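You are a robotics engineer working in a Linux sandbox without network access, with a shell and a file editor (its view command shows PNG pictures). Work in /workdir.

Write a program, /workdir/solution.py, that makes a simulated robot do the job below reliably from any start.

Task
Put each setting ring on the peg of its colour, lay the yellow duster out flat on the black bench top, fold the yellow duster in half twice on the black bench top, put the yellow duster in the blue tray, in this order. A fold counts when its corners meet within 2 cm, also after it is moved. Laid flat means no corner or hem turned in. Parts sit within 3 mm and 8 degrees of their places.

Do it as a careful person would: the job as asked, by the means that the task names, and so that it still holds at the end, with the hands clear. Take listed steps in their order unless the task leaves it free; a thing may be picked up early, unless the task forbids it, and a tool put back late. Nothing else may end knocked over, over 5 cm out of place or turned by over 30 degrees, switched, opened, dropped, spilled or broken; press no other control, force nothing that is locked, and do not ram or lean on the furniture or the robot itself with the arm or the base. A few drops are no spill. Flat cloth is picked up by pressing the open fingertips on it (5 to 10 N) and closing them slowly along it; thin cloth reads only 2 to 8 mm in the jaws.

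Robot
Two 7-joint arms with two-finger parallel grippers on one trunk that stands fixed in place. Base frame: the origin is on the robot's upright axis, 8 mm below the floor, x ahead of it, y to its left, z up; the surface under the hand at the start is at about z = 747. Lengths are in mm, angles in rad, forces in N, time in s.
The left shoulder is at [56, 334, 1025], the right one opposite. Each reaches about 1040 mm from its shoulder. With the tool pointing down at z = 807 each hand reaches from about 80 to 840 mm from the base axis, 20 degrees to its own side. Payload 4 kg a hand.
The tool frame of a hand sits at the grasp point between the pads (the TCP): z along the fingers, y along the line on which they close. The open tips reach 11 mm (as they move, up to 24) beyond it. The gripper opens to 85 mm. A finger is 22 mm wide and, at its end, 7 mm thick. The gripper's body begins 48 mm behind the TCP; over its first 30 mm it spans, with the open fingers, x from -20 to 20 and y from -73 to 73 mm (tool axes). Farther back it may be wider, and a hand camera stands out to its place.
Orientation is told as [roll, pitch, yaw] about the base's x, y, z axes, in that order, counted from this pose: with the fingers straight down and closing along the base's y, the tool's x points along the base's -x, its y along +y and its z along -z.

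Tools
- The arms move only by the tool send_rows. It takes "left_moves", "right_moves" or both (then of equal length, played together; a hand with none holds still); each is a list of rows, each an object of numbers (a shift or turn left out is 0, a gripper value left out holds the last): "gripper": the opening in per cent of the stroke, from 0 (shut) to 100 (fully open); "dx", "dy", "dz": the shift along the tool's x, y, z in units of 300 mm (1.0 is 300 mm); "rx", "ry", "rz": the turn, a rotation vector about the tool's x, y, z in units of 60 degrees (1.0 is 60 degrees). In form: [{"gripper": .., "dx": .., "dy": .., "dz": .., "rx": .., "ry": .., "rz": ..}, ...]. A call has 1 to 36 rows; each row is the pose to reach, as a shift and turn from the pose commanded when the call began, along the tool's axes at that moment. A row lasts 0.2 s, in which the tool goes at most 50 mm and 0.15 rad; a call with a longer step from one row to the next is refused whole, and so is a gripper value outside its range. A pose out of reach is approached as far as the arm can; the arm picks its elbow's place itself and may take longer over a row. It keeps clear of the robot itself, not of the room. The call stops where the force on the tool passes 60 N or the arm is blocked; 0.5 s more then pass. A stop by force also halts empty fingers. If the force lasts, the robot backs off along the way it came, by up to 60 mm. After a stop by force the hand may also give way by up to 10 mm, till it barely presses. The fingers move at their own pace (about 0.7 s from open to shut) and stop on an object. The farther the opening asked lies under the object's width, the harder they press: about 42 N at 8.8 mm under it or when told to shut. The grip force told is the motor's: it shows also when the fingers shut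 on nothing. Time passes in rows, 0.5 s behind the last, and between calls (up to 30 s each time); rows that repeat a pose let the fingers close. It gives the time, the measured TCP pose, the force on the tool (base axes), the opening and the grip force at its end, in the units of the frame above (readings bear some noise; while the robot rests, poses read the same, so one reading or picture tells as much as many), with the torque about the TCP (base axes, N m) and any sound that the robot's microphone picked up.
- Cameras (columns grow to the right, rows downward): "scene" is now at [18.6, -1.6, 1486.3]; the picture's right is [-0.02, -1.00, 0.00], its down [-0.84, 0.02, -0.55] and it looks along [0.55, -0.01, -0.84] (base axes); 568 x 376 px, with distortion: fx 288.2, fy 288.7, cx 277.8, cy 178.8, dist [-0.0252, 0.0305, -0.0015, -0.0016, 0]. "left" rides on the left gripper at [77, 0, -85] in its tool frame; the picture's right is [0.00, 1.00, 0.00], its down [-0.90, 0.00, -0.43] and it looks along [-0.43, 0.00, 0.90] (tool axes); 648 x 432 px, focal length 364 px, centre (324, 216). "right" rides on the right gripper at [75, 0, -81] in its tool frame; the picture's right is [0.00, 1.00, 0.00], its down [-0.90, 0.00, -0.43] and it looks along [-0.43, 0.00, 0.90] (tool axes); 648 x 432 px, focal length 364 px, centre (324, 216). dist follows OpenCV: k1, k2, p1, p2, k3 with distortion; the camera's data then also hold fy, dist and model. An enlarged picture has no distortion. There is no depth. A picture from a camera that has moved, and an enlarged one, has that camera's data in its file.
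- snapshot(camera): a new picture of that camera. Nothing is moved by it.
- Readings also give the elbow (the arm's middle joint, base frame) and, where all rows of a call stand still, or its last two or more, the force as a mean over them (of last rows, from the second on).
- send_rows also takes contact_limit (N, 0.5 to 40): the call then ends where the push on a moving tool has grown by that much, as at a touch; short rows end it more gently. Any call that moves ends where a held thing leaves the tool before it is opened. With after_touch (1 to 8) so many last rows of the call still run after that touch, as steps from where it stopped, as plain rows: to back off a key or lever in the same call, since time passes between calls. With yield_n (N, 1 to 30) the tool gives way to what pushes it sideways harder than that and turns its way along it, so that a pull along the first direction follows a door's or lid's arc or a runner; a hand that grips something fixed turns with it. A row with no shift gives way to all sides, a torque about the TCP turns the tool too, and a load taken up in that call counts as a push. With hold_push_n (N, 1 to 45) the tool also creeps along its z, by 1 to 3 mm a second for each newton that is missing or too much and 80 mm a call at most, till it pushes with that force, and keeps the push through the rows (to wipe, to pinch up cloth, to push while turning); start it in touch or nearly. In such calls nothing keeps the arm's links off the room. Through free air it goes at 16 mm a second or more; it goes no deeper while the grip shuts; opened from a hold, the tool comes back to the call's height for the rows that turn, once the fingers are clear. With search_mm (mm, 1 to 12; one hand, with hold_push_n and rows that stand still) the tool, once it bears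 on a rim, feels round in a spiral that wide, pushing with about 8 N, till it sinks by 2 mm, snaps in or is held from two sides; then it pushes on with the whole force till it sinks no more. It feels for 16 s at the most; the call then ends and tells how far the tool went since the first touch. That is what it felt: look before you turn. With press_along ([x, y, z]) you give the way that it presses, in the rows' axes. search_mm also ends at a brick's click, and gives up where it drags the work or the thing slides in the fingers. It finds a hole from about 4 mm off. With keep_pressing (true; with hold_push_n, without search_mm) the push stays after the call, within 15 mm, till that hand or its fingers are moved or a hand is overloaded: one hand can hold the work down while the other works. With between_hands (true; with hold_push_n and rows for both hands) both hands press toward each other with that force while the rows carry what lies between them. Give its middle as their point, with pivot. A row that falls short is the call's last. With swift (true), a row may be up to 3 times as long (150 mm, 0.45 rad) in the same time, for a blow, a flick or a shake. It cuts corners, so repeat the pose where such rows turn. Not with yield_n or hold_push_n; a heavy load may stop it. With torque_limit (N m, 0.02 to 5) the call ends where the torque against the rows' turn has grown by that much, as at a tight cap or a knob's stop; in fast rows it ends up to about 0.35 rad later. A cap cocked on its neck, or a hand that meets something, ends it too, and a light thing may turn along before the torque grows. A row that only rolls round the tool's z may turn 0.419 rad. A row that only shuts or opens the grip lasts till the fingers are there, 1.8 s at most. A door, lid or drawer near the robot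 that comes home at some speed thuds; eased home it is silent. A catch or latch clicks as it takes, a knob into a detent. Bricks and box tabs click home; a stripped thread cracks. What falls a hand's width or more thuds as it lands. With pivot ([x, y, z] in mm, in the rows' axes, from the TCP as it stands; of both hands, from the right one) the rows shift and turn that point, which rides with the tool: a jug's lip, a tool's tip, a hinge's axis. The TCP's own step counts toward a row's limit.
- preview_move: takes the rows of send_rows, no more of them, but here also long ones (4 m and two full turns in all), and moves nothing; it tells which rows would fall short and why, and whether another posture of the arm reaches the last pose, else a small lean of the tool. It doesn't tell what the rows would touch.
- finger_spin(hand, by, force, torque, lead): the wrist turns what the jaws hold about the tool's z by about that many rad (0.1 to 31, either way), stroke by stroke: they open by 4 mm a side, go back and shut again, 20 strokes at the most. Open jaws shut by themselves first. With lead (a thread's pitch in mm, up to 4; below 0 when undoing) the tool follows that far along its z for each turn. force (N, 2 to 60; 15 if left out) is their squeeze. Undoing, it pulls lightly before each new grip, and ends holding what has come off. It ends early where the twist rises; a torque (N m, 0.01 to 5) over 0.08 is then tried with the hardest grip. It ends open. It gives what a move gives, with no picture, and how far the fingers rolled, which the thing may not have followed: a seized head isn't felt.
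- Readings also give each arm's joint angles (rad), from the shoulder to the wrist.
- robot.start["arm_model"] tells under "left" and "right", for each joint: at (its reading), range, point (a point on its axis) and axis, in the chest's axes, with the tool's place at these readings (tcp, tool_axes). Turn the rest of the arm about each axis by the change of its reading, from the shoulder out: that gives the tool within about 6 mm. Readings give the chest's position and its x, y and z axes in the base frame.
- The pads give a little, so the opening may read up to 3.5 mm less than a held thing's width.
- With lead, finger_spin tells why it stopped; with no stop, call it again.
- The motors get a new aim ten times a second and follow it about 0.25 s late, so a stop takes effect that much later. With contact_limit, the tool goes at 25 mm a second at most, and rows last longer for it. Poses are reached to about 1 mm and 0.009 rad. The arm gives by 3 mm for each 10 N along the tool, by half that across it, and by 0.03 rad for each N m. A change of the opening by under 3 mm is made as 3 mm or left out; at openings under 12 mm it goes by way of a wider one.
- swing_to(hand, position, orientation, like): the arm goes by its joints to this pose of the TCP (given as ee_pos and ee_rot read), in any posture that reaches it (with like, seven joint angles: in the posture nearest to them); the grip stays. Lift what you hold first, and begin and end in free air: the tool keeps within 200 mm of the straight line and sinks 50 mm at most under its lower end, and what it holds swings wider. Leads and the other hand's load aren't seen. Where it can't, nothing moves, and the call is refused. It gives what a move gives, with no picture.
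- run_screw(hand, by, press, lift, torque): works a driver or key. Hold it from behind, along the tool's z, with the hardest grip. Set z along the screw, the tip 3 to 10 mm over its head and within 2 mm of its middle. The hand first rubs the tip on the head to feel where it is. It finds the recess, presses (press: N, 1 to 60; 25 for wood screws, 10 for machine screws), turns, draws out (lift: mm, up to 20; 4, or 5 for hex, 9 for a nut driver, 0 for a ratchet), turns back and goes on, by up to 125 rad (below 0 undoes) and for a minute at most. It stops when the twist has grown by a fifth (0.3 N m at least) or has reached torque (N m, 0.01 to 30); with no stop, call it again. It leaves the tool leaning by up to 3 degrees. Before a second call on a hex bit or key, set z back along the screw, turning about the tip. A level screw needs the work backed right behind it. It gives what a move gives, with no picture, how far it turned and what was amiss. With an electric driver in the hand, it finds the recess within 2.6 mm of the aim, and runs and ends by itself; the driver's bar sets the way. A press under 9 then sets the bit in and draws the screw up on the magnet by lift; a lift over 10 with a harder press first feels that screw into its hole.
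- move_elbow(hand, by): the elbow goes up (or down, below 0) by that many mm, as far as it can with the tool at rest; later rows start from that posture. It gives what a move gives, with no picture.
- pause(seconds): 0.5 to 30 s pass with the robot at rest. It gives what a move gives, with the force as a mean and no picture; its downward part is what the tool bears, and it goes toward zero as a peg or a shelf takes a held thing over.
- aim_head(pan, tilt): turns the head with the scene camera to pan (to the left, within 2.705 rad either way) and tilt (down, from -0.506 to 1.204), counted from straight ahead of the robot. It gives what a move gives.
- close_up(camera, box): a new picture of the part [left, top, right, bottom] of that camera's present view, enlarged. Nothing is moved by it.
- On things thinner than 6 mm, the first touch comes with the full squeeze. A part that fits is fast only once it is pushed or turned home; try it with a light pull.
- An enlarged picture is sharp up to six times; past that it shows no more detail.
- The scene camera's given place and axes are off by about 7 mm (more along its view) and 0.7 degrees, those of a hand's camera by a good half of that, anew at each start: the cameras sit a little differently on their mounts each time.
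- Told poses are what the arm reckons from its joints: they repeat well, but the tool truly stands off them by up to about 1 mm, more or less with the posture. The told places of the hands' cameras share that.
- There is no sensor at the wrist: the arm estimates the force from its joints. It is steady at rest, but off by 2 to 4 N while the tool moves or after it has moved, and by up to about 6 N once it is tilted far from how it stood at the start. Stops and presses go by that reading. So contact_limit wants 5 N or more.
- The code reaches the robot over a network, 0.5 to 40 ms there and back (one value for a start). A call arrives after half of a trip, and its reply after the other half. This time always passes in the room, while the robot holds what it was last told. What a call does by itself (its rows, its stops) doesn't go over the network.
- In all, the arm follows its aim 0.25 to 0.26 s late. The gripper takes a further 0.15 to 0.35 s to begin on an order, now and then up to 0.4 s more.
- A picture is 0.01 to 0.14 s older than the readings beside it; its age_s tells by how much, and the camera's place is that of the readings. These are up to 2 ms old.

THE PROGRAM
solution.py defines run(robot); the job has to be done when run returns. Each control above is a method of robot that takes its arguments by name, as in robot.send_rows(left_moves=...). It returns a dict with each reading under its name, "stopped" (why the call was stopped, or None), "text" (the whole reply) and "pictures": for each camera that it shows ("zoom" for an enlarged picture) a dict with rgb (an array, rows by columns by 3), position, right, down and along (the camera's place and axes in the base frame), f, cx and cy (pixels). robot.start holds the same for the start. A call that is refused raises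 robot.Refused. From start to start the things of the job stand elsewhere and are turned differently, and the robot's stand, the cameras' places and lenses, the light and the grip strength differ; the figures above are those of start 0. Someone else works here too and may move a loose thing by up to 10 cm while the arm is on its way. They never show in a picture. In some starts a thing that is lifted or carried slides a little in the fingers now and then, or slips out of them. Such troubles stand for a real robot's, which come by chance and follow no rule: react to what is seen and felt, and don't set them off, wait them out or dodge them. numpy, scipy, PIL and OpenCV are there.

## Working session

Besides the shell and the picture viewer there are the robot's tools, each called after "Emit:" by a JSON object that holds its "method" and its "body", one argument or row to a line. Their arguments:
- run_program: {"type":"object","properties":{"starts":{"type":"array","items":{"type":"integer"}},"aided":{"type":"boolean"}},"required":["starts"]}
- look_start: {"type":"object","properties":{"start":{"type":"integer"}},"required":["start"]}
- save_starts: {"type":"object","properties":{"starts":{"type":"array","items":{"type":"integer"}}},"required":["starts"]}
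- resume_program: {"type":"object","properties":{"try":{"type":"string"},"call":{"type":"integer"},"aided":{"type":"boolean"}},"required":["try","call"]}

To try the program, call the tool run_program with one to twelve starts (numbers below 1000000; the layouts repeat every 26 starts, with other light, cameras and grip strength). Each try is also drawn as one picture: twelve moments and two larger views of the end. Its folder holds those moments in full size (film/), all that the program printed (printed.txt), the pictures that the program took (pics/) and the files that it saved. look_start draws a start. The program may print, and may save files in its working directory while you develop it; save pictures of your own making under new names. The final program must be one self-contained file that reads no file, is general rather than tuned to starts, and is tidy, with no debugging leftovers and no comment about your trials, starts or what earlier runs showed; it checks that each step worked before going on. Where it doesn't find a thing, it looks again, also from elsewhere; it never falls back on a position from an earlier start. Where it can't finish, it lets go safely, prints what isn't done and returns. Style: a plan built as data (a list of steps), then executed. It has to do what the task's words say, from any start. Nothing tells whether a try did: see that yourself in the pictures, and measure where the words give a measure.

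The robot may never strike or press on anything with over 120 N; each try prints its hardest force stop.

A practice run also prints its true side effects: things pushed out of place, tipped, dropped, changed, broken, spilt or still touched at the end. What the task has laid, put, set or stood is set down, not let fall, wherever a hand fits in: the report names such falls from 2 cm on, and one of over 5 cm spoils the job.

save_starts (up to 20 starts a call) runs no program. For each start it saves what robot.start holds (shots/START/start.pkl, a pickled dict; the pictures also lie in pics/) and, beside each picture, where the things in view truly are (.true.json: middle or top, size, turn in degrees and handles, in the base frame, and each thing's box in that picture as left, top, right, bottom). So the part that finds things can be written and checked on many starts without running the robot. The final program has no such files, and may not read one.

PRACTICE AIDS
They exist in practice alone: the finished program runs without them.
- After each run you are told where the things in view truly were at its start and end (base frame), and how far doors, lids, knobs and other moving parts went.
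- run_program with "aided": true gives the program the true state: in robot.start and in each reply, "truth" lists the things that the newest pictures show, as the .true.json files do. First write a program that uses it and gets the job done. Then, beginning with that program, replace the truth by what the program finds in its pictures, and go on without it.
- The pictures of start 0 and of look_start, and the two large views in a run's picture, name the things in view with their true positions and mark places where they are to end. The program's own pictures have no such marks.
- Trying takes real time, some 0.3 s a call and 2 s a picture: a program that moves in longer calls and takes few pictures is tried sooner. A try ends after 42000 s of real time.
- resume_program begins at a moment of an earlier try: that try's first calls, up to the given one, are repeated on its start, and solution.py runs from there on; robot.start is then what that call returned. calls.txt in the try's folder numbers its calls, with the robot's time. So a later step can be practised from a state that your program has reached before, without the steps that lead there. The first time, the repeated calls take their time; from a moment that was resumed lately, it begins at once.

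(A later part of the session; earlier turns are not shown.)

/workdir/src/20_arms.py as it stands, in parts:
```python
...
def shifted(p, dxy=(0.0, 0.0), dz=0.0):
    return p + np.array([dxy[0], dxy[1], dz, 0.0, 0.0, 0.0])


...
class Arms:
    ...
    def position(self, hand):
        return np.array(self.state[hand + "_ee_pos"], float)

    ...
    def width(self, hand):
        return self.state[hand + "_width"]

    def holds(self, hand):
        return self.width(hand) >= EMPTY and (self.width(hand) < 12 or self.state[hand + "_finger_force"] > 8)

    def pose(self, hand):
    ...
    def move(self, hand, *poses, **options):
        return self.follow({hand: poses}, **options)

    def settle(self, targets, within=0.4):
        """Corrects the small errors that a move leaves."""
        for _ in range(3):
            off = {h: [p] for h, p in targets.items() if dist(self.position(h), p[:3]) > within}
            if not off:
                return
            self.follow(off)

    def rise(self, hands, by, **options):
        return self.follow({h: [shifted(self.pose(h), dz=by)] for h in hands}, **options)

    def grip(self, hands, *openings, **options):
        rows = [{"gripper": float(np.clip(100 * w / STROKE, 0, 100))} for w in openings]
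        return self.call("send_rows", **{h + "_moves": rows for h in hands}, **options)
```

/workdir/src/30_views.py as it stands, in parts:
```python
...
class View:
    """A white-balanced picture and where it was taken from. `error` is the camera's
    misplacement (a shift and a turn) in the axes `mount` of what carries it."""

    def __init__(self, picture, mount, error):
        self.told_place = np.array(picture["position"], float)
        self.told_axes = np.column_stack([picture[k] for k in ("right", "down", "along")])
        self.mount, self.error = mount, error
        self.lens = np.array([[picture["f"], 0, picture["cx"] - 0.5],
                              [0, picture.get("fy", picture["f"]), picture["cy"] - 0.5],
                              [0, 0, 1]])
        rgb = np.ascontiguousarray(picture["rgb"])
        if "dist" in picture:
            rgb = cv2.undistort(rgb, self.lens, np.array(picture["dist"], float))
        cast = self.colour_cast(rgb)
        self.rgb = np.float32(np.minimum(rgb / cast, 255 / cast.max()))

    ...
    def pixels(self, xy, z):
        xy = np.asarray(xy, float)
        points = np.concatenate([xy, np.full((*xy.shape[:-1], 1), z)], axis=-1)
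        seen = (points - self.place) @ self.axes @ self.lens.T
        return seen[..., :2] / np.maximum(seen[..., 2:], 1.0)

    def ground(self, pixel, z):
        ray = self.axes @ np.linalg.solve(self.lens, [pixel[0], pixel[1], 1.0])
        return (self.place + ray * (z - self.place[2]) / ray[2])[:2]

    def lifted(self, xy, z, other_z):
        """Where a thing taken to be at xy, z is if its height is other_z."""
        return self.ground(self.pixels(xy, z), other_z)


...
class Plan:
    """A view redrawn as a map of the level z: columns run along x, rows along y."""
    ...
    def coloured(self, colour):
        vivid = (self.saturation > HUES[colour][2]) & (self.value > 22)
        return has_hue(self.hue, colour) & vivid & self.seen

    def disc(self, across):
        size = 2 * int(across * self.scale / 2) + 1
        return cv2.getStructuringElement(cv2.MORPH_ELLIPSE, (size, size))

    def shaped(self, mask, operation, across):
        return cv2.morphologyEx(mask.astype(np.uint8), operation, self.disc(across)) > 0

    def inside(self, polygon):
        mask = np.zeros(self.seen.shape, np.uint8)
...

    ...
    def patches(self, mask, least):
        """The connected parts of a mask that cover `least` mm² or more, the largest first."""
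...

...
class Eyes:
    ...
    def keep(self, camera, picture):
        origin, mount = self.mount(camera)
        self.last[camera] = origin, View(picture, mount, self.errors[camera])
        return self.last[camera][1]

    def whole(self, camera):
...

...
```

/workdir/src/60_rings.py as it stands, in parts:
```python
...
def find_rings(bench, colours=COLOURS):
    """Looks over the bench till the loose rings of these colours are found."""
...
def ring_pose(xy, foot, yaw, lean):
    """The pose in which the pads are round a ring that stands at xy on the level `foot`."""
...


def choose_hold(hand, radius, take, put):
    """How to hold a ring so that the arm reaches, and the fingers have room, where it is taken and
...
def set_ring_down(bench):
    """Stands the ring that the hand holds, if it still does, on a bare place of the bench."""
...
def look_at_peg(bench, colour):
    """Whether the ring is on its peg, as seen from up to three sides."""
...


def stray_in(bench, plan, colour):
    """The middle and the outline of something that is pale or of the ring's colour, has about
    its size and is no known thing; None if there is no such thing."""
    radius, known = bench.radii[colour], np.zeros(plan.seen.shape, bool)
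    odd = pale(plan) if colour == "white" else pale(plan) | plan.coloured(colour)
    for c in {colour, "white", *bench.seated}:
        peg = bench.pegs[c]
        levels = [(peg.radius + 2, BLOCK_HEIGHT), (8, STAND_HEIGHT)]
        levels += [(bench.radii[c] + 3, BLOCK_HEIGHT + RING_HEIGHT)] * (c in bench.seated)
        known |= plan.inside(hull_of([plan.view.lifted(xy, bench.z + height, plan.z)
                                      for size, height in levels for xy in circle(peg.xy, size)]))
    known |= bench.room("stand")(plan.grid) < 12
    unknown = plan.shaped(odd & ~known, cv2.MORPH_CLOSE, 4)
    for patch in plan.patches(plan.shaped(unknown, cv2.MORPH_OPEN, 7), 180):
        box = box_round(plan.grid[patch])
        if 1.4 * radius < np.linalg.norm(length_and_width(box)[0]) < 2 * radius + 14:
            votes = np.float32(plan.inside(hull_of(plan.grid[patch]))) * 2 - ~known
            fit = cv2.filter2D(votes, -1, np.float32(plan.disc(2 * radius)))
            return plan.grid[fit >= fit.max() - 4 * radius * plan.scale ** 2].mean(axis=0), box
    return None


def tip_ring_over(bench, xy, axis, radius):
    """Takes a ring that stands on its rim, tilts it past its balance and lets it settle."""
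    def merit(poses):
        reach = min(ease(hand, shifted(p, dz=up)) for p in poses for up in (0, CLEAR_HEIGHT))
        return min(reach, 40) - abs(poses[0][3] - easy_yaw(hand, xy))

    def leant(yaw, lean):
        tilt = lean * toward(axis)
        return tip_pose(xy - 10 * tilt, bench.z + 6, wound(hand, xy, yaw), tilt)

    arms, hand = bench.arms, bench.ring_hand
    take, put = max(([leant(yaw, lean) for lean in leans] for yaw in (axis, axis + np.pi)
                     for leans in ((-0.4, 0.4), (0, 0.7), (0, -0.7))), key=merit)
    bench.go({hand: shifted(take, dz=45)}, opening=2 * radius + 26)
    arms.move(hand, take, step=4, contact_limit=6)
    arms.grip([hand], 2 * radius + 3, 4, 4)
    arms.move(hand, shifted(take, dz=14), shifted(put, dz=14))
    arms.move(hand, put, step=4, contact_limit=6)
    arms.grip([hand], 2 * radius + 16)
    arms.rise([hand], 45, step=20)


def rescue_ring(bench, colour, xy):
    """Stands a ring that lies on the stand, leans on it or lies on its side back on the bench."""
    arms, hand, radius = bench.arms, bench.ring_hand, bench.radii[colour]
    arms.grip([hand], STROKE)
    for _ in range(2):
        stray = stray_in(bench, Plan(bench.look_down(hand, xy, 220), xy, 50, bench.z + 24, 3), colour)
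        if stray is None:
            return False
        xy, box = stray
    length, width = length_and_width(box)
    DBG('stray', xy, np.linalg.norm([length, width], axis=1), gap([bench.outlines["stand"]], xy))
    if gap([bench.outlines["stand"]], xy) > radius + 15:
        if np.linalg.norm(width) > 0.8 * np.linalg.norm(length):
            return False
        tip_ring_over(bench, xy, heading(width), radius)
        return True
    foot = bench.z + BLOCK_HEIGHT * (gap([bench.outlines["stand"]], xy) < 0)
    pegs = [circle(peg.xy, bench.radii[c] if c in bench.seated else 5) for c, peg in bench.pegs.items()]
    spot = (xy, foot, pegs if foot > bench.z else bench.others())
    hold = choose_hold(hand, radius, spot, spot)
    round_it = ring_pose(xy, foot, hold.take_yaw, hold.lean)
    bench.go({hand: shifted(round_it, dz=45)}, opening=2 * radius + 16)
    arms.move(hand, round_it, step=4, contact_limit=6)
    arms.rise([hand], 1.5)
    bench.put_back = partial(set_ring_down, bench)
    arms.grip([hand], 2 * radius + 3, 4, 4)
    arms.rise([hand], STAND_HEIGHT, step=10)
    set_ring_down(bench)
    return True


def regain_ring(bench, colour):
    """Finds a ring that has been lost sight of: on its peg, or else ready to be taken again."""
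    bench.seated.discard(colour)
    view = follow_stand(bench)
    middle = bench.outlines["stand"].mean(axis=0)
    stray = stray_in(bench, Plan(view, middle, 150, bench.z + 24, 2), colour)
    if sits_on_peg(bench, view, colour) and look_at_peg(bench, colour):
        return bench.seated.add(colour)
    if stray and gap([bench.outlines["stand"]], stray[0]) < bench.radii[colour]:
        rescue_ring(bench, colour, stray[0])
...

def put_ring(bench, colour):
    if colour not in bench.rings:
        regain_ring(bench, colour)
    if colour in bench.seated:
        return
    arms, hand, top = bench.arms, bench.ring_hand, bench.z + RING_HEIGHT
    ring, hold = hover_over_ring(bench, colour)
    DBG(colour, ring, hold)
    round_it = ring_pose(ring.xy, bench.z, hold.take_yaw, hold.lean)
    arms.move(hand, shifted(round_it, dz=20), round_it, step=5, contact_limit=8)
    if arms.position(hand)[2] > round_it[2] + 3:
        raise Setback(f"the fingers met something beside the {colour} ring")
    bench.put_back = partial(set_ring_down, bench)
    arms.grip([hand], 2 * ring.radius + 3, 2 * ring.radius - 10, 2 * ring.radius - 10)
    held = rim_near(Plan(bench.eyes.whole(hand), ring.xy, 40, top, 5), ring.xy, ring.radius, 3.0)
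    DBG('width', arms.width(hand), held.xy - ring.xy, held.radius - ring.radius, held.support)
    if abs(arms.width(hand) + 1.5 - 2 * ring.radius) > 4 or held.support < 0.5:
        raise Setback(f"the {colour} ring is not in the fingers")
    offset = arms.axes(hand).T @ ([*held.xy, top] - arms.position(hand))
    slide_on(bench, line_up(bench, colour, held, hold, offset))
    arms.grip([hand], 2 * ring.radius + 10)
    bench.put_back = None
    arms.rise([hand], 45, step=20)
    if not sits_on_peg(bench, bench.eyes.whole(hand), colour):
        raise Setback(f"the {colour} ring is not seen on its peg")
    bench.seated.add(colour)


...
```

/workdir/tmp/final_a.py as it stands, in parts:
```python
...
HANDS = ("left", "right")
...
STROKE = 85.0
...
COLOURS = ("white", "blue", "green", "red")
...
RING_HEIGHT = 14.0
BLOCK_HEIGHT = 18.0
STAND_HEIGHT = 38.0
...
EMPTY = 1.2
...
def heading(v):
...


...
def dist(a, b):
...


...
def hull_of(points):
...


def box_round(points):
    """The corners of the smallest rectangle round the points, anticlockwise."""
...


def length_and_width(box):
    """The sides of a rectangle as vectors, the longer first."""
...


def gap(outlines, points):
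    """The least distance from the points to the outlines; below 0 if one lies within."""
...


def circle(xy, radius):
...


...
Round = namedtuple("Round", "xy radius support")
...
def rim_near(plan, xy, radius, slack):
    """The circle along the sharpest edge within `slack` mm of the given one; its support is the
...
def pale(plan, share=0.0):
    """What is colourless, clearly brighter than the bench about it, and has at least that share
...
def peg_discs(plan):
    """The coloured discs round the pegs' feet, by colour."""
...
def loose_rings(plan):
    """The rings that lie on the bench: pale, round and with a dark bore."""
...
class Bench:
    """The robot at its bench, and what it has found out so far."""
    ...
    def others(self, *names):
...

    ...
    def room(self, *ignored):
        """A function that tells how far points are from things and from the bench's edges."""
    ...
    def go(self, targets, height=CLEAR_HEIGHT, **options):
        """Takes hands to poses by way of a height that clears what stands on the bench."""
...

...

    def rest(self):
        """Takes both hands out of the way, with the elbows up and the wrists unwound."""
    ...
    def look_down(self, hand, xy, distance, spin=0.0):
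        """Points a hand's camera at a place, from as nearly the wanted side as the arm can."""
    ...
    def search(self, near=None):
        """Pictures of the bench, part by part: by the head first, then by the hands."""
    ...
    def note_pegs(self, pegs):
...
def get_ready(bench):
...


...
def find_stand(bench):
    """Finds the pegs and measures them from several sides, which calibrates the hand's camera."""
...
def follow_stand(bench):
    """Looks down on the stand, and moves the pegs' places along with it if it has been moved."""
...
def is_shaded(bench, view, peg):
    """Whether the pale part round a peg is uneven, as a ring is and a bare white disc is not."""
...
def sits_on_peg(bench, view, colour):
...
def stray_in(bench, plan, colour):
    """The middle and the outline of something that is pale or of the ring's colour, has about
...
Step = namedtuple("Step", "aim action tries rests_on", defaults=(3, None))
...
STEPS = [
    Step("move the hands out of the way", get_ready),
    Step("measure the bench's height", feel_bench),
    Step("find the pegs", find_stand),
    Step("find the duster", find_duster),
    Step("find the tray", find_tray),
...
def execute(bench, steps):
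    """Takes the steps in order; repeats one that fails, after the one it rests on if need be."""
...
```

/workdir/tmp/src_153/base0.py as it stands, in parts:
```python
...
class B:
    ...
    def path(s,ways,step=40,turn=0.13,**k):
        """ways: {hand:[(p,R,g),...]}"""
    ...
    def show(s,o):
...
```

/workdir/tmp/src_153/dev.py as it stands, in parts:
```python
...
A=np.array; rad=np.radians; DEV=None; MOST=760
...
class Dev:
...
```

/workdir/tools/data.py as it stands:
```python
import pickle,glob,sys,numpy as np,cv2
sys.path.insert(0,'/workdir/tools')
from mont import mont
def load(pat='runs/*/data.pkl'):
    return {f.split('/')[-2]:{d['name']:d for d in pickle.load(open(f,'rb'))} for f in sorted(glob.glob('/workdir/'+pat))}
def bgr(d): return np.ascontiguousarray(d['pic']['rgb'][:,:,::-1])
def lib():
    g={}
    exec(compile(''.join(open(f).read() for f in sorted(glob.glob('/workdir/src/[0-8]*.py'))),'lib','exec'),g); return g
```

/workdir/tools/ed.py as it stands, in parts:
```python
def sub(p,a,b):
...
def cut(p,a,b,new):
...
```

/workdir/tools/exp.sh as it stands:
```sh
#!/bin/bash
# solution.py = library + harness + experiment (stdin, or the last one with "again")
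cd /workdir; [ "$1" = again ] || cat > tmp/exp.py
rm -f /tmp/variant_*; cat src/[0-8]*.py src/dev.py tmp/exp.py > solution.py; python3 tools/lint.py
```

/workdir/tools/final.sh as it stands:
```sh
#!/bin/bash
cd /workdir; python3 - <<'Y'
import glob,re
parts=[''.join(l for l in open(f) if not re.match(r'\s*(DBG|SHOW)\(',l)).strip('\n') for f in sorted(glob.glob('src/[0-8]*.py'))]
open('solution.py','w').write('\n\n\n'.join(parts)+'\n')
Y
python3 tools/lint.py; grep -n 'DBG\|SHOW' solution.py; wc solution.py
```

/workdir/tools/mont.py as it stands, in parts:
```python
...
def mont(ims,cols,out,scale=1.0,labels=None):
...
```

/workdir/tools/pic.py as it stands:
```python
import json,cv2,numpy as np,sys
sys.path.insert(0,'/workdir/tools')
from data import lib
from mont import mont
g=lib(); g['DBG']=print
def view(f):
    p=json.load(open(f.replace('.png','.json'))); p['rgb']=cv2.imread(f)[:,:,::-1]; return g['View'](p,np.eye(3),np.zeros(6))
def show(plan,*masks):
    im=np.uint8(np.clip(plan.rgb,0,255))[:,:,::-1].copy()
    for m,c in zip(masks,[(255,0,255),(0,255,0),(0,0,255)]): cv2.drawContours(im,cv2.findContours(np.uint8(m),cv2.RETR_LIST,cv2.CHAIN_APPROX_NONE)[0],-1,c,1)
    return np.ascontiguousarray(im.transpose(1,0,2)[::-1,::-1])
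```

View /workdir/tmp/a.png

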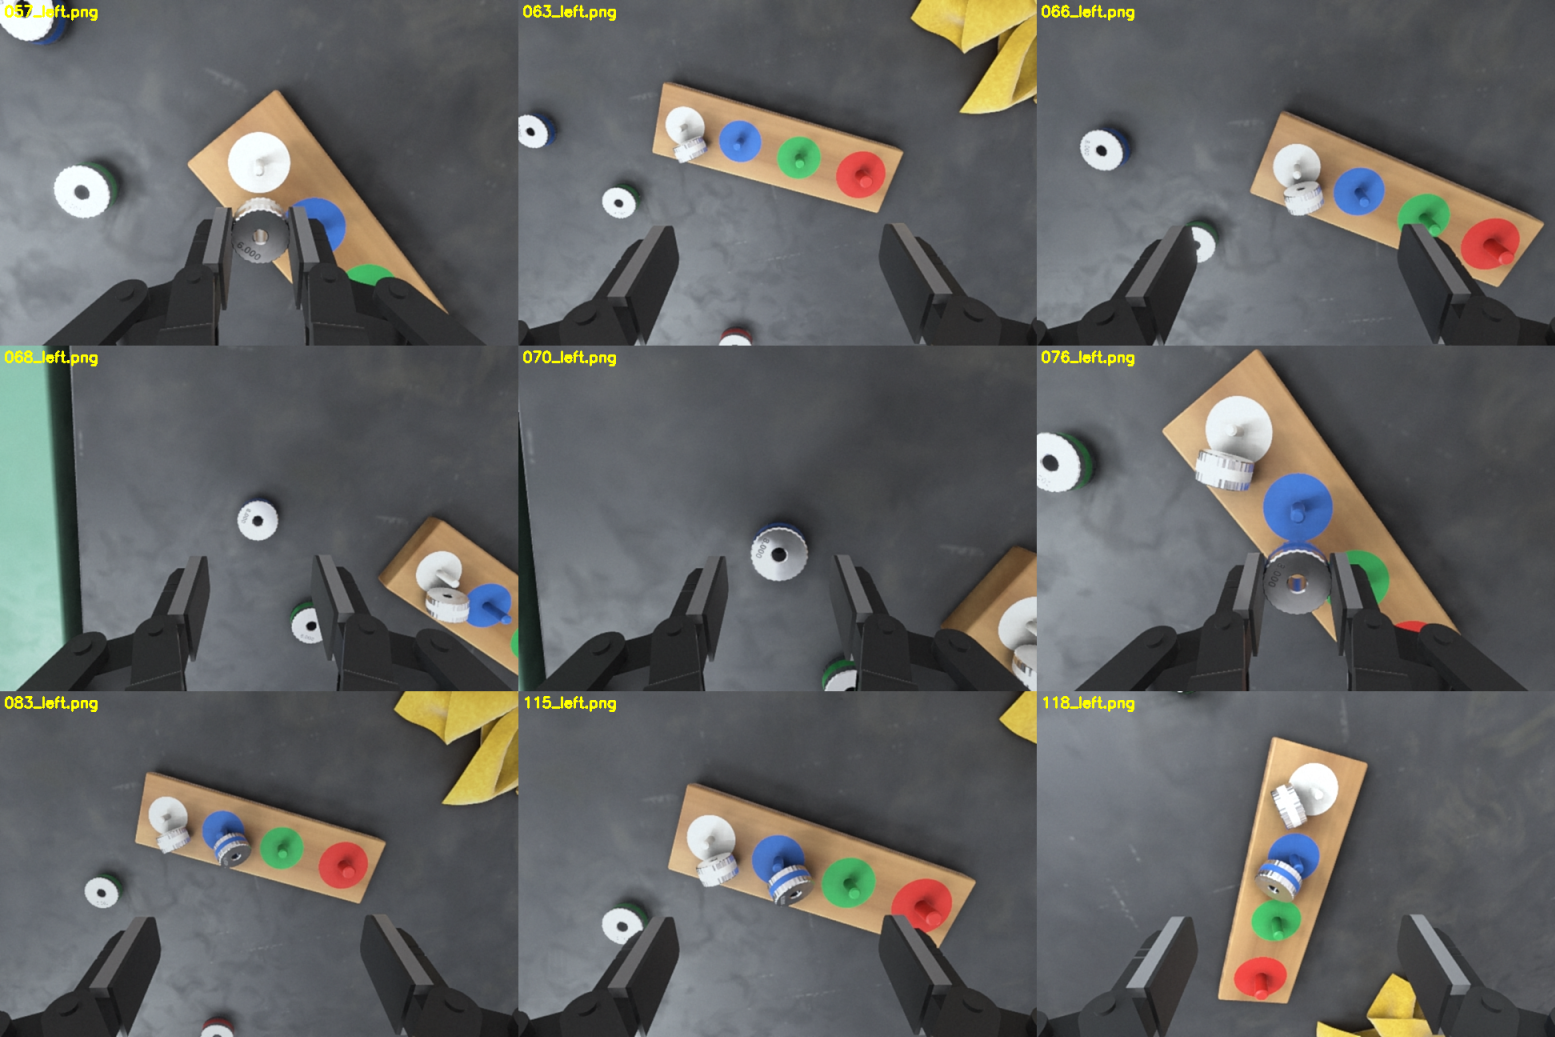

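```bash
cd /workdir && export PYTHONPATH=$PYTHONPATH:tools; cat > tools/stray.py <<'X'
from pic import *
import glob
globals().update({k:v for k,v in g.items() if not k.startswith('__')})
np.set_printoptions(precision=1,suppress=True)
def mock(run,z,radii):
    b=Bench.__new__(Bench); b.z=z; b.outlines={}; b.seated=set(); b.edges=[(np.array([100.,0]),np.array([1.,0]))]; b.radii=radii
    P=[peg_discs(Plan(v:=view(f),v.ground((324,216),z+18),180,z+18,2)) for f in sorted(glob.glob(f'/workdir/runs/{run}/pics/0[23]*_left.png'))[:5]]
    b.note_pegs({c:Round(np.mean([p[c].xy for p in P if c in p],0),np.mean([p[c].radius for p in P if c in p]),1) for c in COLOURS}); return b
def align(b,v):
    m=b.outlines['stand'].mean(0); D=peg_discs(Plan(v,m,180,b.z+18,2)); off=[D[c].xy-b.pegs[c].xy for c in D if dist(D[c].xy,b.pegs[c].xy)<15]
    if off: v.told_place[:2]-=np.median(off,0)
    return v
X
python3 - <<'X'
from stray import *
run='159_start197'; d=f'/workdir/runs/{run}/pics/'
for f in ('048','051','068','070'):
    v=view(d+f+'_left.png'); print([(r.colour,round(r.radius,1)) for r in loose_rings(Plan(v,v.ground((324,216),761),200,761,2.5))])
b=mock(run,747,dict(white=13,blue=15,green=17,red=20)); print({c:(p.xy,round(p.radius,1)) for c,p in b.pegs.items()})
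import os; print([f[:3] for f in sorted(os.listdir(d)) if f.endswith('left.png')])
X
```

```text
[('green', np.float64(15.8)), (None, np.float64(12.7)), ('red', np.float64(18.8))]
[('white', np.float64(12.7))]
[('white', np.float64(15.7)), ('green', np.float64(16.1)), (None, np.float64(14.8))]
[('white', np.float64(10.3))]
{'white': (array([741.1, 229.5]), np.float64(17.1)), 'blue': (array([715.6, 186.6]), np.float64(18.8)), 'green': (array([687.5, 139.5]), np.float64(19.6)), 'red': (array([656.6,  88.2]), np.float64(22.7))}
['000', '023', '025', '028', '030', '033', '048', '051', '054', '057', '063', '066', '068', '070', '074', '076', '083', '093', '096', '100', '104', '115', '118', '120', '130', '133', '135', '154', '158', '161', '165', '176', '186', '189', '193', '196', '206', '209', '211', '217', '219', '237', '241', '244', '248', '259', '268', '271', '275', '278', '288', '290', '292', '300', '302', '308', '310', '315', '319', '322', '324', '327', '330', '333', '336', '342', '349', '358', '361', '364', '368', '378', '388', '391', '394', '397', '407', '409', '411', '417', '419', '426', '428', '433', '436', '438', '441', '444', '446', '450', '453', '456', '458', '464', '471', '480', '483', '486', '489', '500', '509', '512', '515', '519', '528', '530', '532', '539', '541', '548', '550', '555', '558', '560', '575', '584', '587', '590', '593', '603', '605', '607', '614', '616', '622', '624', '629', '632', '635', '637', '641', '644', '647', '649', '655', '661', '670', '674', '677', '680']
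```

```bash
cd /workdir && export PYTHONPATH=$PYTHONPATH:tools; python3 - <<'X'
from stray import *
run='159_start197'; d=f'/workdir/runs/{run}/pics/'
b=mock(run,747,dict(white=12.8,blue=14.8,green=15.8,red=18.8))
ims=[]
for f in ('063','066','083','115','118','120'):
    v=align(b,view(d+f+'_left.png')); peg=b.pegs['white']; m=b.outlines['stand'].mean(0)
    plan = Plan(v, peg.xy, 40, b.z + 32, 4)
    rims=[rim_near(plan, xy, 12.8, 2.5) for xy in (peg.xy, *circle(peg.xy, 4)[::2])]
    print(f,sits_on_peg(b,v,'white'),is_shaded(b,v,peg),[(round(r.support,2),round(dist(r.xy,peg.xy),1),round(r.radius,1)) for r in rims if r.support>0.4 and abs(r.radius-12.8)<1.2])
    p=Plan(v,m,150,b.z+24,2)
    for c,seated in (('white',set()),('blue',{'white'})):
        b.seated=seated; s=stray_in(b,p,c); print('   ',c,s and (s[0],np.linalg.norm(length_and_width(s[1]),axis=1)))
    p=Plan(v,(peg.xy+b.pegs['blue'].xy)/2,70,b.z+24,3); ims.append(show(p,pale(p),p.coloured('blue'),p.coloured('warm')))
mont(ims,3,'/workdir/tmp/a.png')
X
grep -l "stray" runs/*/log.txt | xargs grep -c " stray " | grep -v ":0" | tr '\n' ' '
```

```text
063 True True [(0.55, 3.5, np.float64(13.6)), (0.54, 5.3, np.float64(13.3)), (0.57, 1.8, np.float64(12.8)), (0.5, 3.1, np.float64(13.6))]
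    white (array([723.2, 231.2]), array([27.5, 14.5]))
    blue (array([552.3,  47.5]), array([41.9, 14.1]))
066 True True [(0.54, 1.5, np.float64(12.4)), (0.41, 5.7, np.float64(12.0)), (0.62, 6.6, np.float64(13.3))]
    white (array([717.9, 227.4]), array([27.9, 19.7]))
    blue (array([719.5, 227.5]), array([27.8, 18.2]))
083 True True [(0.53, 3.6, np.float64(13.6)), (0.54, 7.0, np.float64(13.0)), (0.44, 5.6, np.float64(12.0))]
    white (array([722.9, 231.4]), array([27., 15.]))
    blue (array([552.1,  48.1]), array([41.5, 13.9]))
115 True True [(0.52, 2.8, np.float64(12.7))]
    white (array([720.2, 230.7]), array([27.6, 17.9]))
    blue (array([687.3, 304. ]), array([43. , 23.5]))
118 True True [(0.54, 1.6, np.float64(12.7)), (0.51, 1.7, np.float64(12.7)), (0.46, 3.6, np.float64(13.5)), (0.5, 1.7, np.float64(12.7)), (0.53, 1.0, np.float64(12.3))]
    white (array([549.4, 100.1]), array([38.5, 15.5]))
    blue (array([548.5,  99.8]), array([38.5, 15.5]))
120 True True [(0.51, 0.1, np.float64(12.2)), (0.42, 1.3, np.float64(11.8)), (0.49, 5.9, np.float64(12.9))]
    white (array([702.5, 184.9]), array([34.5, 33.5]))
    blue (array([845.9, 246.5]), array([25. , 19.5]))
runs/074_start63/log.txt:1 runs/123_start112/log.txt:2 runs/123_start117/log.txt:1 runs/143_start131/log.txt:6 runs/152_start131/log.txt:3 
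```

View /workdir/tmp/a.png

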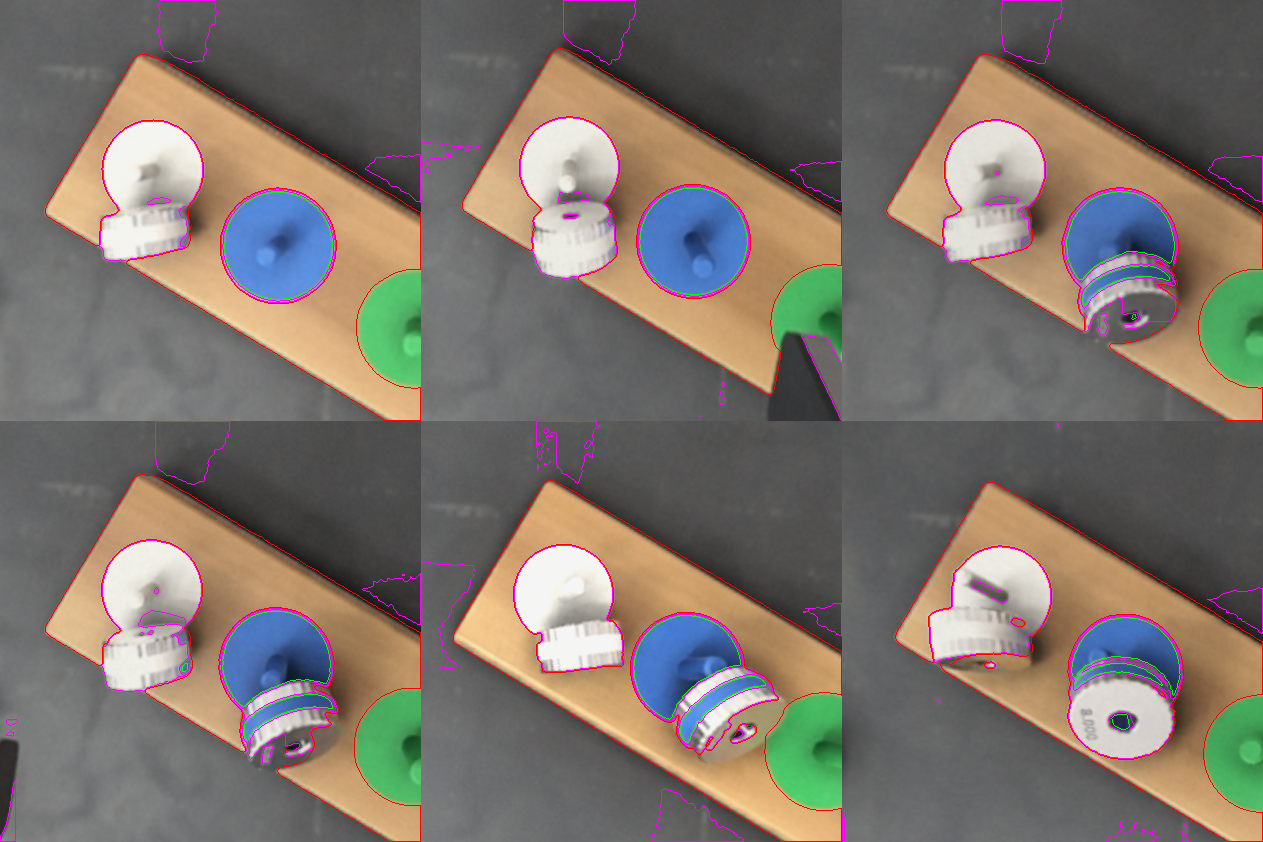

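```bash
cd /workdir && export PYTHONPATH=$PYTHONPATH:tools; python3 - <<'X'
from ed import *
sub('30_views.py','''    misplacement (a shift and a turn) in the axes `mount` of what carries it."""

    def __init__(self, picture, mount, error):''','''    misplacement (a shift and a turn) in the axes `mount` of what carries it, `opening` that of the
    fingers which show in the picture."""

    def __init__(self, picture, mount, error, opening=np.inf):''')
sub('30_views.py','self.mount, self.error = mount, error','self.mount, self.error, self.opening = mount, error, opening')
sub('30_views.py','''        self.last[camera] = origin, View(picture, mount, self.errors[camera])''','''        opening = self.arms.width(camera) if camera in HANDS else np.inf
        self.last[camera] = origin, View(picture, mount, self.errors[camera], opening)''')
sub('30_views.py','''    def disc(self, across):''','''    def behind_fingers(self):
        aside, below = np.moveaxis(self.view.pixels(self.grid, self.z) - self.view.lens[:2, 2], -1, 0)
        return (below > 35) & (np.abs(aside) > 1.3 * self.view.opening - 5)

    def disc(self, across):''')
cut('60_rings.py','def stray_in(','def tip_ring_over','''def feel_on_peg(bench, colour):
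    """Whether the fingers, closed round the peg, meet a ring of the right size there."""
    arms, hand, radius = bench.arms, bench.ring_hand, bench.radii[colour]
    reached = reach_round(bench, bench.pegs[colour].xy, bench.z + BLOCK_HEIGHT, radius)
    if reached:
        arms.grip([hand], 2 * radius + 3, 2 * radius - 8, 2 * radius - 8)
    there = reached and abs(arms.width(hand) + 1.5 - 2 * radius) < 3
    arms.grip([hand], 2 * radius + 16)
    arms.rise([hand], 45, step=20)
    return there


def reach_round(bench, xy, foot, radius):
    """Lowers the open fingers round a place, to the level `foot`. Returns whether they got there."""
    arms, hand = bench.arms, bench.ring_hand
    pegs = [circle(peg.xy, bench.radii[c] if c in bench.seated else 5) for c, peg in bench.pegs.items()]
    spot = (xy, foot, pegs if foot > bench.z else bench.others())
    hold = choose_hold(hand, radius, spot, spot)
    round_it = ring_pose(xy, foot + 1.5, hold.take_yaw, hold.lean)
    bench.go({hand: shifted(round_it, dz=45)}, opening=2 * radius + 16)
    stopped = arms.move(hand, round_it, step=4, contact_limit=6)
    short = arms.position(hand)[2] - round_it[2]
    if stopped:
        arms.rise([hand], 1.5)
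    return short < 5


def strays_in(bench, plan, colour):
    """The middles and outlines of whatever is colourless or of the ring's colour, has about its
    size and is no known thing."""
    def covered(*levels):
        return plan.inside(hull_of([plan.view.lifted(xy, bench.z + height, plan.z)
                                    for outline, height in levels for xy in outline]))

    def peg_levels(c):
        peg = bench.pegs[c]
        ring = [(circle(peg.xy, bench.radii[c] + 3), BLOCK_HEIGHT + RING_HEIGHT)] * (c in bench.seated)
        return (circle(peg.xy, peg.radius + 2), BLOCK_HEIGHT), (circle(peg.xy, 8), STAND_HEIGHT), *ring

    radius, block = bench.radii[colour], covered((bench.outlines["stand"], BLOCK_HEIGHT))
    odd = pale(plan) | (block & plan.seen & (plan.saturation < 0.17))
    if colour != "white":
        odd |= plan.coloured(colour) & ~covered(*peg_levels(colour))
    known = np.any([covered(*peg_levels(c)) for c in {"white", *bench.seated}], axis=0)
    known |= plan.behind_fingers() | (bench.room("stand")(plan.grid) < 12)
    unknown = plan.shaped(plan.shaped(odd & ~known, cv2.MORPH_OPEN, 2), cv2.MORPH_CLOSE, 8)
    for patch in plan.patches(plan.shaped(unknown, cv2.MORPH_OPEN, 7), 180):
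        box = box_round(plan.grid[patch])
        if 1.4 * radius < np.linalg.norm(length_and_width(box)[0]) < 2 * radius + 14:
            votes = np.float32(plan.inside(hull_of(plan.grid[patch]))) * 2 - ~known
            fit = cv2.filter2D(votes, -1, np.float32(plan.disc(2 * radius)))
            yield plan.grid[fit >= fit.max() - 4 * radius * plan.scale ** 2].mean(axis=0), box


''')
sub('60_rings.py','''tilts it past its balance and lets it settle."""''','''tilts it past its balance and lets it settle.
    Returns whether there was one."""''')
sub('60_rings.py','''    arms.grip([hand], 2 * radius + 3, 4, 4)
    arms.move(hand, shifted(take, dz=14), shifted(put, dz=14))
    arms.move(hand, put, step=4, contact_limit=6)
    arms.grip([hand], 2 * radius + 16)
    arms.rise([hand], 45, step=20)
''','''    arms.grip([hand], 2 * radius + 3, 4, 4)
    if arms.width(hand) < RING_HEIGHT / 2:
        return False
    arms.move(hand, shifted(take, dz=14), shifted(put, dz=14))
    arms.move(hand, put, step=4, contact_limit=6)
    arms.grip([hand], 2 * radius + 16)
    arms.rise([hand], 45, step=20)
    return True
''')
cut('60_rings.py','def rescue_ring(','def put_ring','''def rescue_ring(bench, colour, xy):
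    """Stands a ring that lies on the stand, leans on it or lies on its side back on the bench.
    Returns whether there was one."""
    arms, hand, radius = bench.arms, bench.ring_hand, bench.radii[colour]
    arms.grip([hand], STROKE)
    sightings = []
    for spin in (1.5, -1.5, 0.0):
        plan = Plan(bench.look_down(hand, xy, 220, spin), xy, 50, bench.z + 24, 3)
        sightings += sorted(strays_in(bench, plan, colour), key=lambda stray: dist(stray[0], xy))[:1]
    if len(sightings) < 2:
        return False
    xy = np.median([middle for middle, _ in sightings], axis=0)
    (length, width), off_stand = length_and_width(sightings[-1][1]), gap([bench.outlines["stand"]], xy)
    DBG('stray', xy, np.linalg.norm([length, width], axis=1), off_stand, *[s[0] for s in sightings])
    if off_stand > radius + 15:
        upright = np.linalg.norm(width) < 0.8 * np.linalg.norm(length)
        return upright and tip_ring_over(bench, xy, heading(width), radius)
    reach_round(bench, xy, bench.z + BLOCK_HEIGHT * (off_stand < 3), radius)
    bench.put_back = partial(set_ring_down, bench)
    arms.grip([hand], 2 * radius + 3, 12, 12)
    caught = arms.squeezes(hand)
    arms.rise([hand], STAND_HEIGHT, step=10)
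    set_ring_down(bench)
    return caught


def regain_ring(bench, colour):
    """Finds a ring that has been lost sight of: on its peg, or else ready to be taken again."""
    bench.seated.discard(colour)
    view = follow_stand(bench)
    stand = bench.outlines["stand"]
    on_stand = [xy for xy, _ in strays_in(bench, Plan(view, stand.mean(axis=0), 150, bench.z + 24, 2), colour)
                if gap([stand], xy) < bench.radii[colour] and dist(xy, bench.pegs[colour].xy) > 8]
    rescued = any(rescue_ring(bench, colour, xy) for xy in on_stand)
    if not rescued and sits_on_peg(bench, view, colour) and feel_on_peg(bench, colour):
        return bench.seated.add(colour)
    with contextlib.suppress(Setback):
        return find_rings(bench, [colour])
    if look_at_peg(bench, colour) and feel_on_peg(bench, colour):
        return bench.seated.add(colour)
    for view, xy in bench.search(near=stand.mean(axis=0)):
        strays = strays_in(bench, Plan(view, xy, 200, bench.z + RING_HEIGHT, 1.6), colour)
        if any(rescue_ring(bench, colour, middle) for middle, _ in itertools.islice(strays, 3)):
            break
        bench.rest()
    return find_rings(bench, [colour])


''')
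sub('20_arms.py','''    def holds(self, hand):
        return self.width(hand) >= EMPTY and (self.width(hand) < 12 or self.state[hand + "_finger_force"] > 8)
''','''    def squeezes(self, hand):
        return self.state[hand + "_finger_force"] > 8

    def holds(self, hand):
        return self.width(hand) >= EMPTY and (self.width(hand) < 11 or self.squeezes(hand))
''')
X
tools/final.sh; sed -i 's/v.lens=s\[.lens.\];/v.lens=s["lens"]; v.opening=np.inf;/' tools/shp.py; python3 - <<'X'
from stray import *
run='159_start197'; d=f'/workdir/runs/{run}/pics/'
b=mock(run,747,dict(white=12.8,blue=14.8,green=15.8,red=18.8)); b.outlines['green']=circle(np.array([689,320]),16)
for f in ('023','025','028','030','033','063','066','083','115','118','120','130','133','135','154','158','161','165'):
    v=view(d+f+'_left.png'); v.opening=85 if f>'04' else 0; v=align(b,v); m=b.outlines['stand'].mean(0)
    p=Plan(v,m,150,b.z+24,2)
    for c in ('white','blue')[int(f>'07'):][:1]:
        print(f,c,*[(s[0],np.linalg.norm(length_and_width(s[1]),axis=1)) for s in strays_in(b,p,c)])
X
grep -h "stray " runs/{074_start63,123_start112,123_start117,152_start131}/log.txt; grep -h "finger_force" -r runs/0*/printed.txt | head -3
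```

```text
 1981 11093 92665 solution.py
023 white
025 white (array([592.2, 271.5]), array([25.6, 24.9]))
028 white (array([695.9, 271. ]), array([25.5, 21.5]))
030 white
033 white
063 white (array([723.2, 231.3]), array([27.5, 14.5]))
066 white (array([718. , 227.4]), array([27.9, 20.2]))
083 blue (array([698.6, 183.6]), array([30.9, 28.2])) (array([725.2, 230.4]), array([29., 15.]))
115 blue (array([697.3, 183.4]), array([31.1, 25.9])) (array([722.1, 230.2]), array([28.7, 18. ]))
118 blue (array([702.6, 177.9]), array([30.4, 24.4])) (array([720.2,   8. ]), array([34., 10.]))
120 blue (array([700.1, 185.2]), array([35., 28.])) (array([668.9, 290.7]), array([32.5, 22. ]))
130 blue
133 blue (array([696.6, 182.6]), array([31.5, 23.8])) (array([720. , 229.7]), array([28.4, 20. ]))
135 blue (array([695.9, 179.1]), array([31.8, 20.5])) (array([721., 227.]), array([27.7, 18.6]))
154 blue
158 blue (array([633.1, 251.5]), array([28.5, 16.1]))
161 blue
165 blue (array([702.8, 186.9]), array([34. , 32.9])) (array([632.4, 241.8]), array([31. , 18.2]))
#187 stray [612.8 306.7] [40.1 15.5] 47.87
#135 stray [717.9 339.2] [33.9 15.8] 117.95
#235 stray [722.9 361.1] [33.6 16.3] 139.6
#140 stray [493.5 319.3] [39.7 17. ] 205.61
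#49 stray [865.1 133. ] [36.1 35.8] 111.36
#57 stray [617.  333.8] [30.4 30.2] 206.92
#64 stray [353.5 323.7] [30.2 17.2] 302.61
left_finger_force: 0.1
right_finger_force: 0.0
{'stopped': None, 't': 2.2, 'left_ee_pos': [696.3, 266.9, 866.6], 'left_ee_rot': [0.0, 0.002, -0.264], 'left_contact_force': [1.2, -3.0, 1.6], 'left_torque': [0.53, 0.13, -0.01], 'left_width': 85.2, 'left_finger_force': 0.1, 'left_joint angles': [-0.257, 1.187, -1.175, 0.913, 1.03, 1.518, 2.843], 'left_elbow': [432.9, 438.0, 1188.1], 'right_ee_pos': [458.2, -41.7, 990.4], 'right_ee_rot': [0.002, -0.002, 0.0], 'right_contact_force': [0.7, 3.3, 0.5], 'right_torque': [-0.46, 0.08, 0.01], 'right_width': 85.2, 'right_finger_force': 0.0, 'right_joint angles': [0.41, 0.503, -0.344, 1.407, 0.171, 1.26, 2.374], 'right_elbow': [247.0, -255.1, 1393.9], "left joints allow a turn about the tool's z of": [0.175, -6.283], 'chest position': [-0.1, -0.1, 1024.7], 'chest axes': [[1.0, -0.0001, 0.0], [0.0001, 1.0, 0.0], [0.0, 0.0, 1.0]], 'head pan, tilt': [-0.021, 0.991], 'truth': [{'name': 'wooden peg stand', 'centre': [696.0, 267.0, 766.0], 'size': [220.0, 64.0, 38.0], 'yaw': 75.0, 'tilt': 0, 'foot_top_z': [747.0, 785.0]}, {'name': 'white-banded setting ring', 'centre': [662.0, 454.0, 754.0], 'size': [26.0, 26.0, 14.0], 'yaw': 118.0, 'tilt': 0, 'foot_top_z': [747.0, 761.0]}, {'name': 'blue-banded setting ring', 'centre': [471.0, 411.0, 754.0], 'size': [30.0, 30.0, 14.0], 'yaw': -167.0, 'tilt': 0, 'foot_top_z': [747.0, 761.0]}, {'name': 'green-banded setting ring', 'centre': [348.0, 120.0, 754.0], 'size': [32.0, 32.0, 14.0], 'yaw': -132.0, 'tilt': 0, 'foot_top_z': [747.0, 761.0]}, {'name': 'red-banded setting ring', 'centre': [406.0, 462.0, 754.0], 'size': [38.0, 38.0, 14.0], 'yaw': -8.0, 'tilt': 0, 'foot_top_z': [747.0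, 761.0]}, {'name': 'yellow duster', 'centre': [745.0, -39.0, 770.0], 'corners': [[795.0, 55.0, 758.0], [707.0, 97.0, 748.0], [665.0, -128.0, 748.0], [781.0, -142.0, 754.0]], 'top_z': 831.0, 'own_corners': [[665.0, 9.0, 748.0], [665.0, -128.0, 748.0], [812.0, -10.0, 774.0], [707.0, 97.0, 748.0]], 'lies_open': 0.23}, {'name': 'black bench top', 'top': [636.0, -14.0, 747.0], 'size': [1190.0, 840.0], 'yaw': -86.0}, {'name': 'tray', 'top': [559.0, -272.0, 751.0], 'size': [244.0, 244.0], 'yaw': -99.0}, {'name': 'blue tray', 'centre': [559.0, -272.0, 760.0], 'size': [250.0, 250.0, 25.0], 'yaw': -99.0, 'tilt': 0, 'foot_top_z': [747.0, 772.0]}]}
```

```bash
cd /workdir && export PYTHONPATH=$PYTHONPATH:tools; tools/exp.sh <<'X'
def run(robot):
    r=Dev(robot,False); r.start=dict(r.start,pictures={}); b=Bench(r)
    for c in ('scene',*HANDS): b.eyes.whole(c)
    b.arms.rise(['left'],60); get_ready(b); b.z=747.0; b.arms.grip(['left'],0)
    try: find_stand(b)
    except Setback as e:
        print(e); b.ring_hand='left'; b.note_pegs({'white': Round(A([741.1, 229.5]),17.1,1), 'blue': Round(A([715.6, 186.6]),18.8,1), 'green': Round(A([687.5, 139.5]),19.6,1), 'red': Round(A([656.6,  88.2]),22.7,1)})
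    b.radii.update(white=12.8,blue=14.8)
    execute(b,[STEPS[3],Step('rings',partial(find_rings,colours=('green','red'))),*STEPS[6:8]])
X
```

```text
(no output)
```

Emit:
{"method": "resume_program", "body": {
  "try": "159_start197",
  "call": 57,
  "aided": true
}}

```text
start 197: the program ran to its end; ended at 343 s after 160 calls; force stops 0; side effects: none; picture: runs/160_start197/film.png
truly, at the start (base frame, mm): wooden peg stand middle [697.0, 156.0, 766.0], turned -121.0 degrees; white-banded setting ring middle [588.0, 272.0, 754.0], turned -135.0 degrees; blue-banded setting ring middle [775.0, 367.0, 754.0], turned 157.0 degrees; green-banded setting ring middle [689.0, 320.0, 754.0], turned -107.0 degrees; red-banded setting ring middle [486.0, 267.0, 754.0], turned 147.0 degrees; yellow duster middle [761.0, -96.0, 769.0], its own corners [[685.0, -15.0, 748.0], [666.0, -175.0, 748.0], [821.0, -80.0, 779.0], [776.0, 17.0, 748.0]], 20% lying open; black bench top top [712.0, -90.0, 747.0], turned -94.0 degrees; tray top [717.0, -410.0, 751.0], turned -88.0 degrees; blue tray middle [717.0, -410.0, 759.0], turned -88.0 degrees
truly, at the end (base frame, mm): wooden peg stand middle [697.0, 157.0, 766.0], turned -121.0 degrees; white-banded setting ring middle [741.0, 230.0, 772.0], turned -49.0 degrees; blue-banded setting ring middle [715.0, 188.0, 772.0], turned 177.0 degrees; green-banded setting ring middle [689.0, 320.0, 754.0], turned -107.0 degrees; red-banded setting ring middle [486.0, 267.0, 754.0], turned 147.0 degrees; yellow duster middle [761.0, -96.0, 769.0], its own corners [[685.0, -15.0, 748.0], [666.0, -175.0, 748.0], [821.0, -80.0, 779.0], [776.0, 17.0, 748.0]], 20% lying open; black bench top top [712.0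, -90.0, 747.0], turned -94.0 degrees; tray top [717.0, -410.0, 751.0], turned -88.0 degrees
the pegs were not seen well enough
# 111 Could not put the white ring on its peg this time: the white ring has shifted in the fingers
All steps are done.
```

```bash
cd /workdir && grep '^#' runs/160_start197/log.txt | cut -c1-170
```

```text
#21 STEP find the duster
#25 TRUE 0.2 [161, 184, 111, 96, 153, 221] [[685, -15, 748], [666, -175, 748], [821, -80, 779], [776, 17, 748]]
#25 STEP rings
#27 STEP put the white ring on its peg
#30 stand [220.4  66.2] [216.4  63.4] [ 0.9 -0.5]
#37 stray [729.7 219.6] [28.3 18.3] -26.96 [729.7 219.6] [770.  186.3] [720.2 227.2]
#85 stray [776.8 370.1] [29.  28.3] 116.25 [775.7 372.7] [777.8 367.4]
#92 stray [631.1 249.5] [26.4 14.8] 72.98 [631.6 253.2] [626.6 247. ] [631.1 249.5]
#106 white ([623.4, 256.5], 12.71, 2.67, 'white') (0.2, 3.03, 3.6)
#109 width 25.6 [-0.6 -0.7] -0.59 0.9
#111 held [1.2 0.8] 0.0 0.91 disc [ 2.1 -1.2] -0.07 1.0
#111 SETBACK the white ring has shifted in the fingers
#115 STEP put the white ring on its peg
#118 stand [220.3  66.4] [216.4  63.4] [ 1.2 -0.3]
#124 white ([632.7, 248.5], 12.76, 0.97) (0.2, 3.02, 3.6)
#127 width 25.6 [ 0.2 -1. ] -0.17 0.82
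#129 held [ 0.1 -0.2] -0.67 0.9 disc [ 2.1 -1. ] -0.09 1.0
#134 slide [0.4 0.2 2.2]
#135 search [0.9 0.1 2. ]
#138 STEP put the blue ring on its peg
#141 stand [220.5  66.2] [216.4  63.4] [-1.7  0.8]
#147 blue ([776.1, 366.1], 14.77, 3.83, 'blue') (0.2, 3.21, 3.53)
#150 width 29.6 [ 0.2 -1.4] -0.13 0.87
#152 held [-0.5 -0.2] -0.58 0.89 disc [-1.4  0.7] -0.0 0.94
#157 slide [-0.5  0.4  0.2]
```

```bash
cd /workdir && export PYTHONPATH=$PYTHONPATH:tools; python3 - <<'X'
from ed import *
sub('60_rings.py','sorted(strays_in(bench, plan, colour), key=lambda stray: dist(stray[0], xy))[:1]','[stray for stray in strays_in(bench, plan, colour) if dist(stray[0], xy) < 25][:1]')
X
tools/exp.sh again
```

```text
(no output)
```

Emit:
{"method": "resume_program", "body": {
  "try": "159_start197",
  "call": 63,
  "aided": true
}}

```text
start 197: the program ran to its end; ended at 321 s after 144 calls; force stops 0; side effects: none; picture: runs/161_start197/film.png
truly, at the start (base frame, mm): wooden peg stand middle [697.0, 156.0, 766.0], turned -121.0 degrees; white-banded setting ring middle [588.0, 272.0, 754.0], turned -135.0 degrees; blue-banded setting ring middle [775.0, 367.0, 754.0], turned 157.0 degrees; green-banded setting ring middle [689.0, 320.0, 754.0], turned -107.0 degrees; red-banded setting ring middle [486.0, 267.0, 754.0], turned 147.0 degrees; yellow duster middle [761.0, -96.0, 769.0], its own corners [[685.0, -15.0, 748.0], [666.0, -175.0, 748.0], [821.0, -80.0, 779.0], [776.0, 17.0, 748.0]], 20% lying open; black bench top top [712.0, -90.0, 747.0], turned -94.0 degrees; tray top [717.0, -410.0, 751.0], turned -88.0 degrees; blue tray middle [717.0, -410.0, 759.0], turned -88.0 degrees
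truly, at the end (base frame, mm): wooden peg stand middle [699.0, 157.0, 766.0], turned -122.0 degrees; white-banded setting ring middle [744.0, 229.0, 772.0], turned -59.0 degrees; blue-banded setting ring middle [718.0, 186.0, 772.0], turned -156.0 degrees; green-banded setting ring middle [689.0, 320.0, 754.0], turned -107.0 degrees; red-banded setting ring middle [486.0, 267.0, 754.0], turned 147.0 degrees; yellow duster middle [761.0, -96.0, 769.0], its own corners [[685.0, -15.0, 748.0], [666.0, -175.0, 748.0], [821.0, -80.0, 779.0], [776.0, 17.0, 748.0]], 20% lying open; black bench top top [712.0, -90.0, 747.0], turned -94.0 degrees; tray top [717.0, -410.0, 751.0], turned -88.0 degrees
# 122 Could not put the blue ring on its peg this time: stopped in row 14 (left hand): the held thing left the tool; the commanded pose is now the measured one
All steps are done.
```

```bash
cd /workdir && grep '^#' runs/161_start197/log.txt | cut -c1-170; python3 - <<'X'
import glob,sys,re
sys.path.insert(0,'/workdir/tools')
from mont import mont
fs=[sorted(glob.glob(f'/workdir/runs/159_start{s}/pics/*_zoom.png'))[-1] for s in (183,187,195,189)]
mont(fs,2,'/workdir/tmp/a.png',1.3,labels=[f[14:] for f in fs])
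X
```

```text
#21 STEP find the duster
#24 TRUE 0.2 [161, 184, 111, 96, 153, 221] [[685, -15, 748], [666, -175, 748], [821, -80, 779], [776, 17, 748]]
#24 STEP rings
#26 STEP put the white ring on its peg
#29 stand [221.5  66.9] [217.4  63.4] [ 0.4 -0.1]
#36 stray [724.  225.4] [28.  19.4] -17.35 [727.  222.7] [721.  228.1]
#84 stray [635.3 247.6] [25.8 16.3] 69.91 [635.3 253.4] [634.7 244.6] [636.6 247.6]
#97 white ([624.9, 251.7], 12.85, 2.73, 'white') (0.2, 3.0, 3.5)
#100 width 25.6 [0.2 1.2] -0.19 0.79
#102 held [-0.4 -0.5] -0.31 0.85 disc [-0.2  0.1] 0.0 1.0
#104 slide [ 0.6 -0.   2.5]
#105 search [ 1.8 -0.1  2.5]
#108 STEP put the blue ring on its peg
#111 stand [221.6  66.9] [217.4  63.4] [ 2.1 -0.2]
#118 blue ([351.7, 365.3], 14.84, 4.06, 'blue') (0.1, 4.14, 3.53)
#121 width 29.6 [0.3 0.3] -0.11 0.78
#122 SETBACK stopped in row 14 (left hand): the held thing left the tool; the commanded pose is now the measured one
#123 STEP put the blue ring on its peg
#126 stand [221.7  66.9] [217.4  63.4] [1.8 0.2]
#132 blue ([601.5, 277.8], 14.85, 4.03, 'blue') (0.1, 3.04, 3.53)
#135 width 29.6 [-0.1 -0.3] -0.13 0.78
#137 held [-0.6 -0.2] -0.4 0.84 disc [1.8 0.2] 0.14 1.0
#141 slide [ 0.2 -0.2  0.3]
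```

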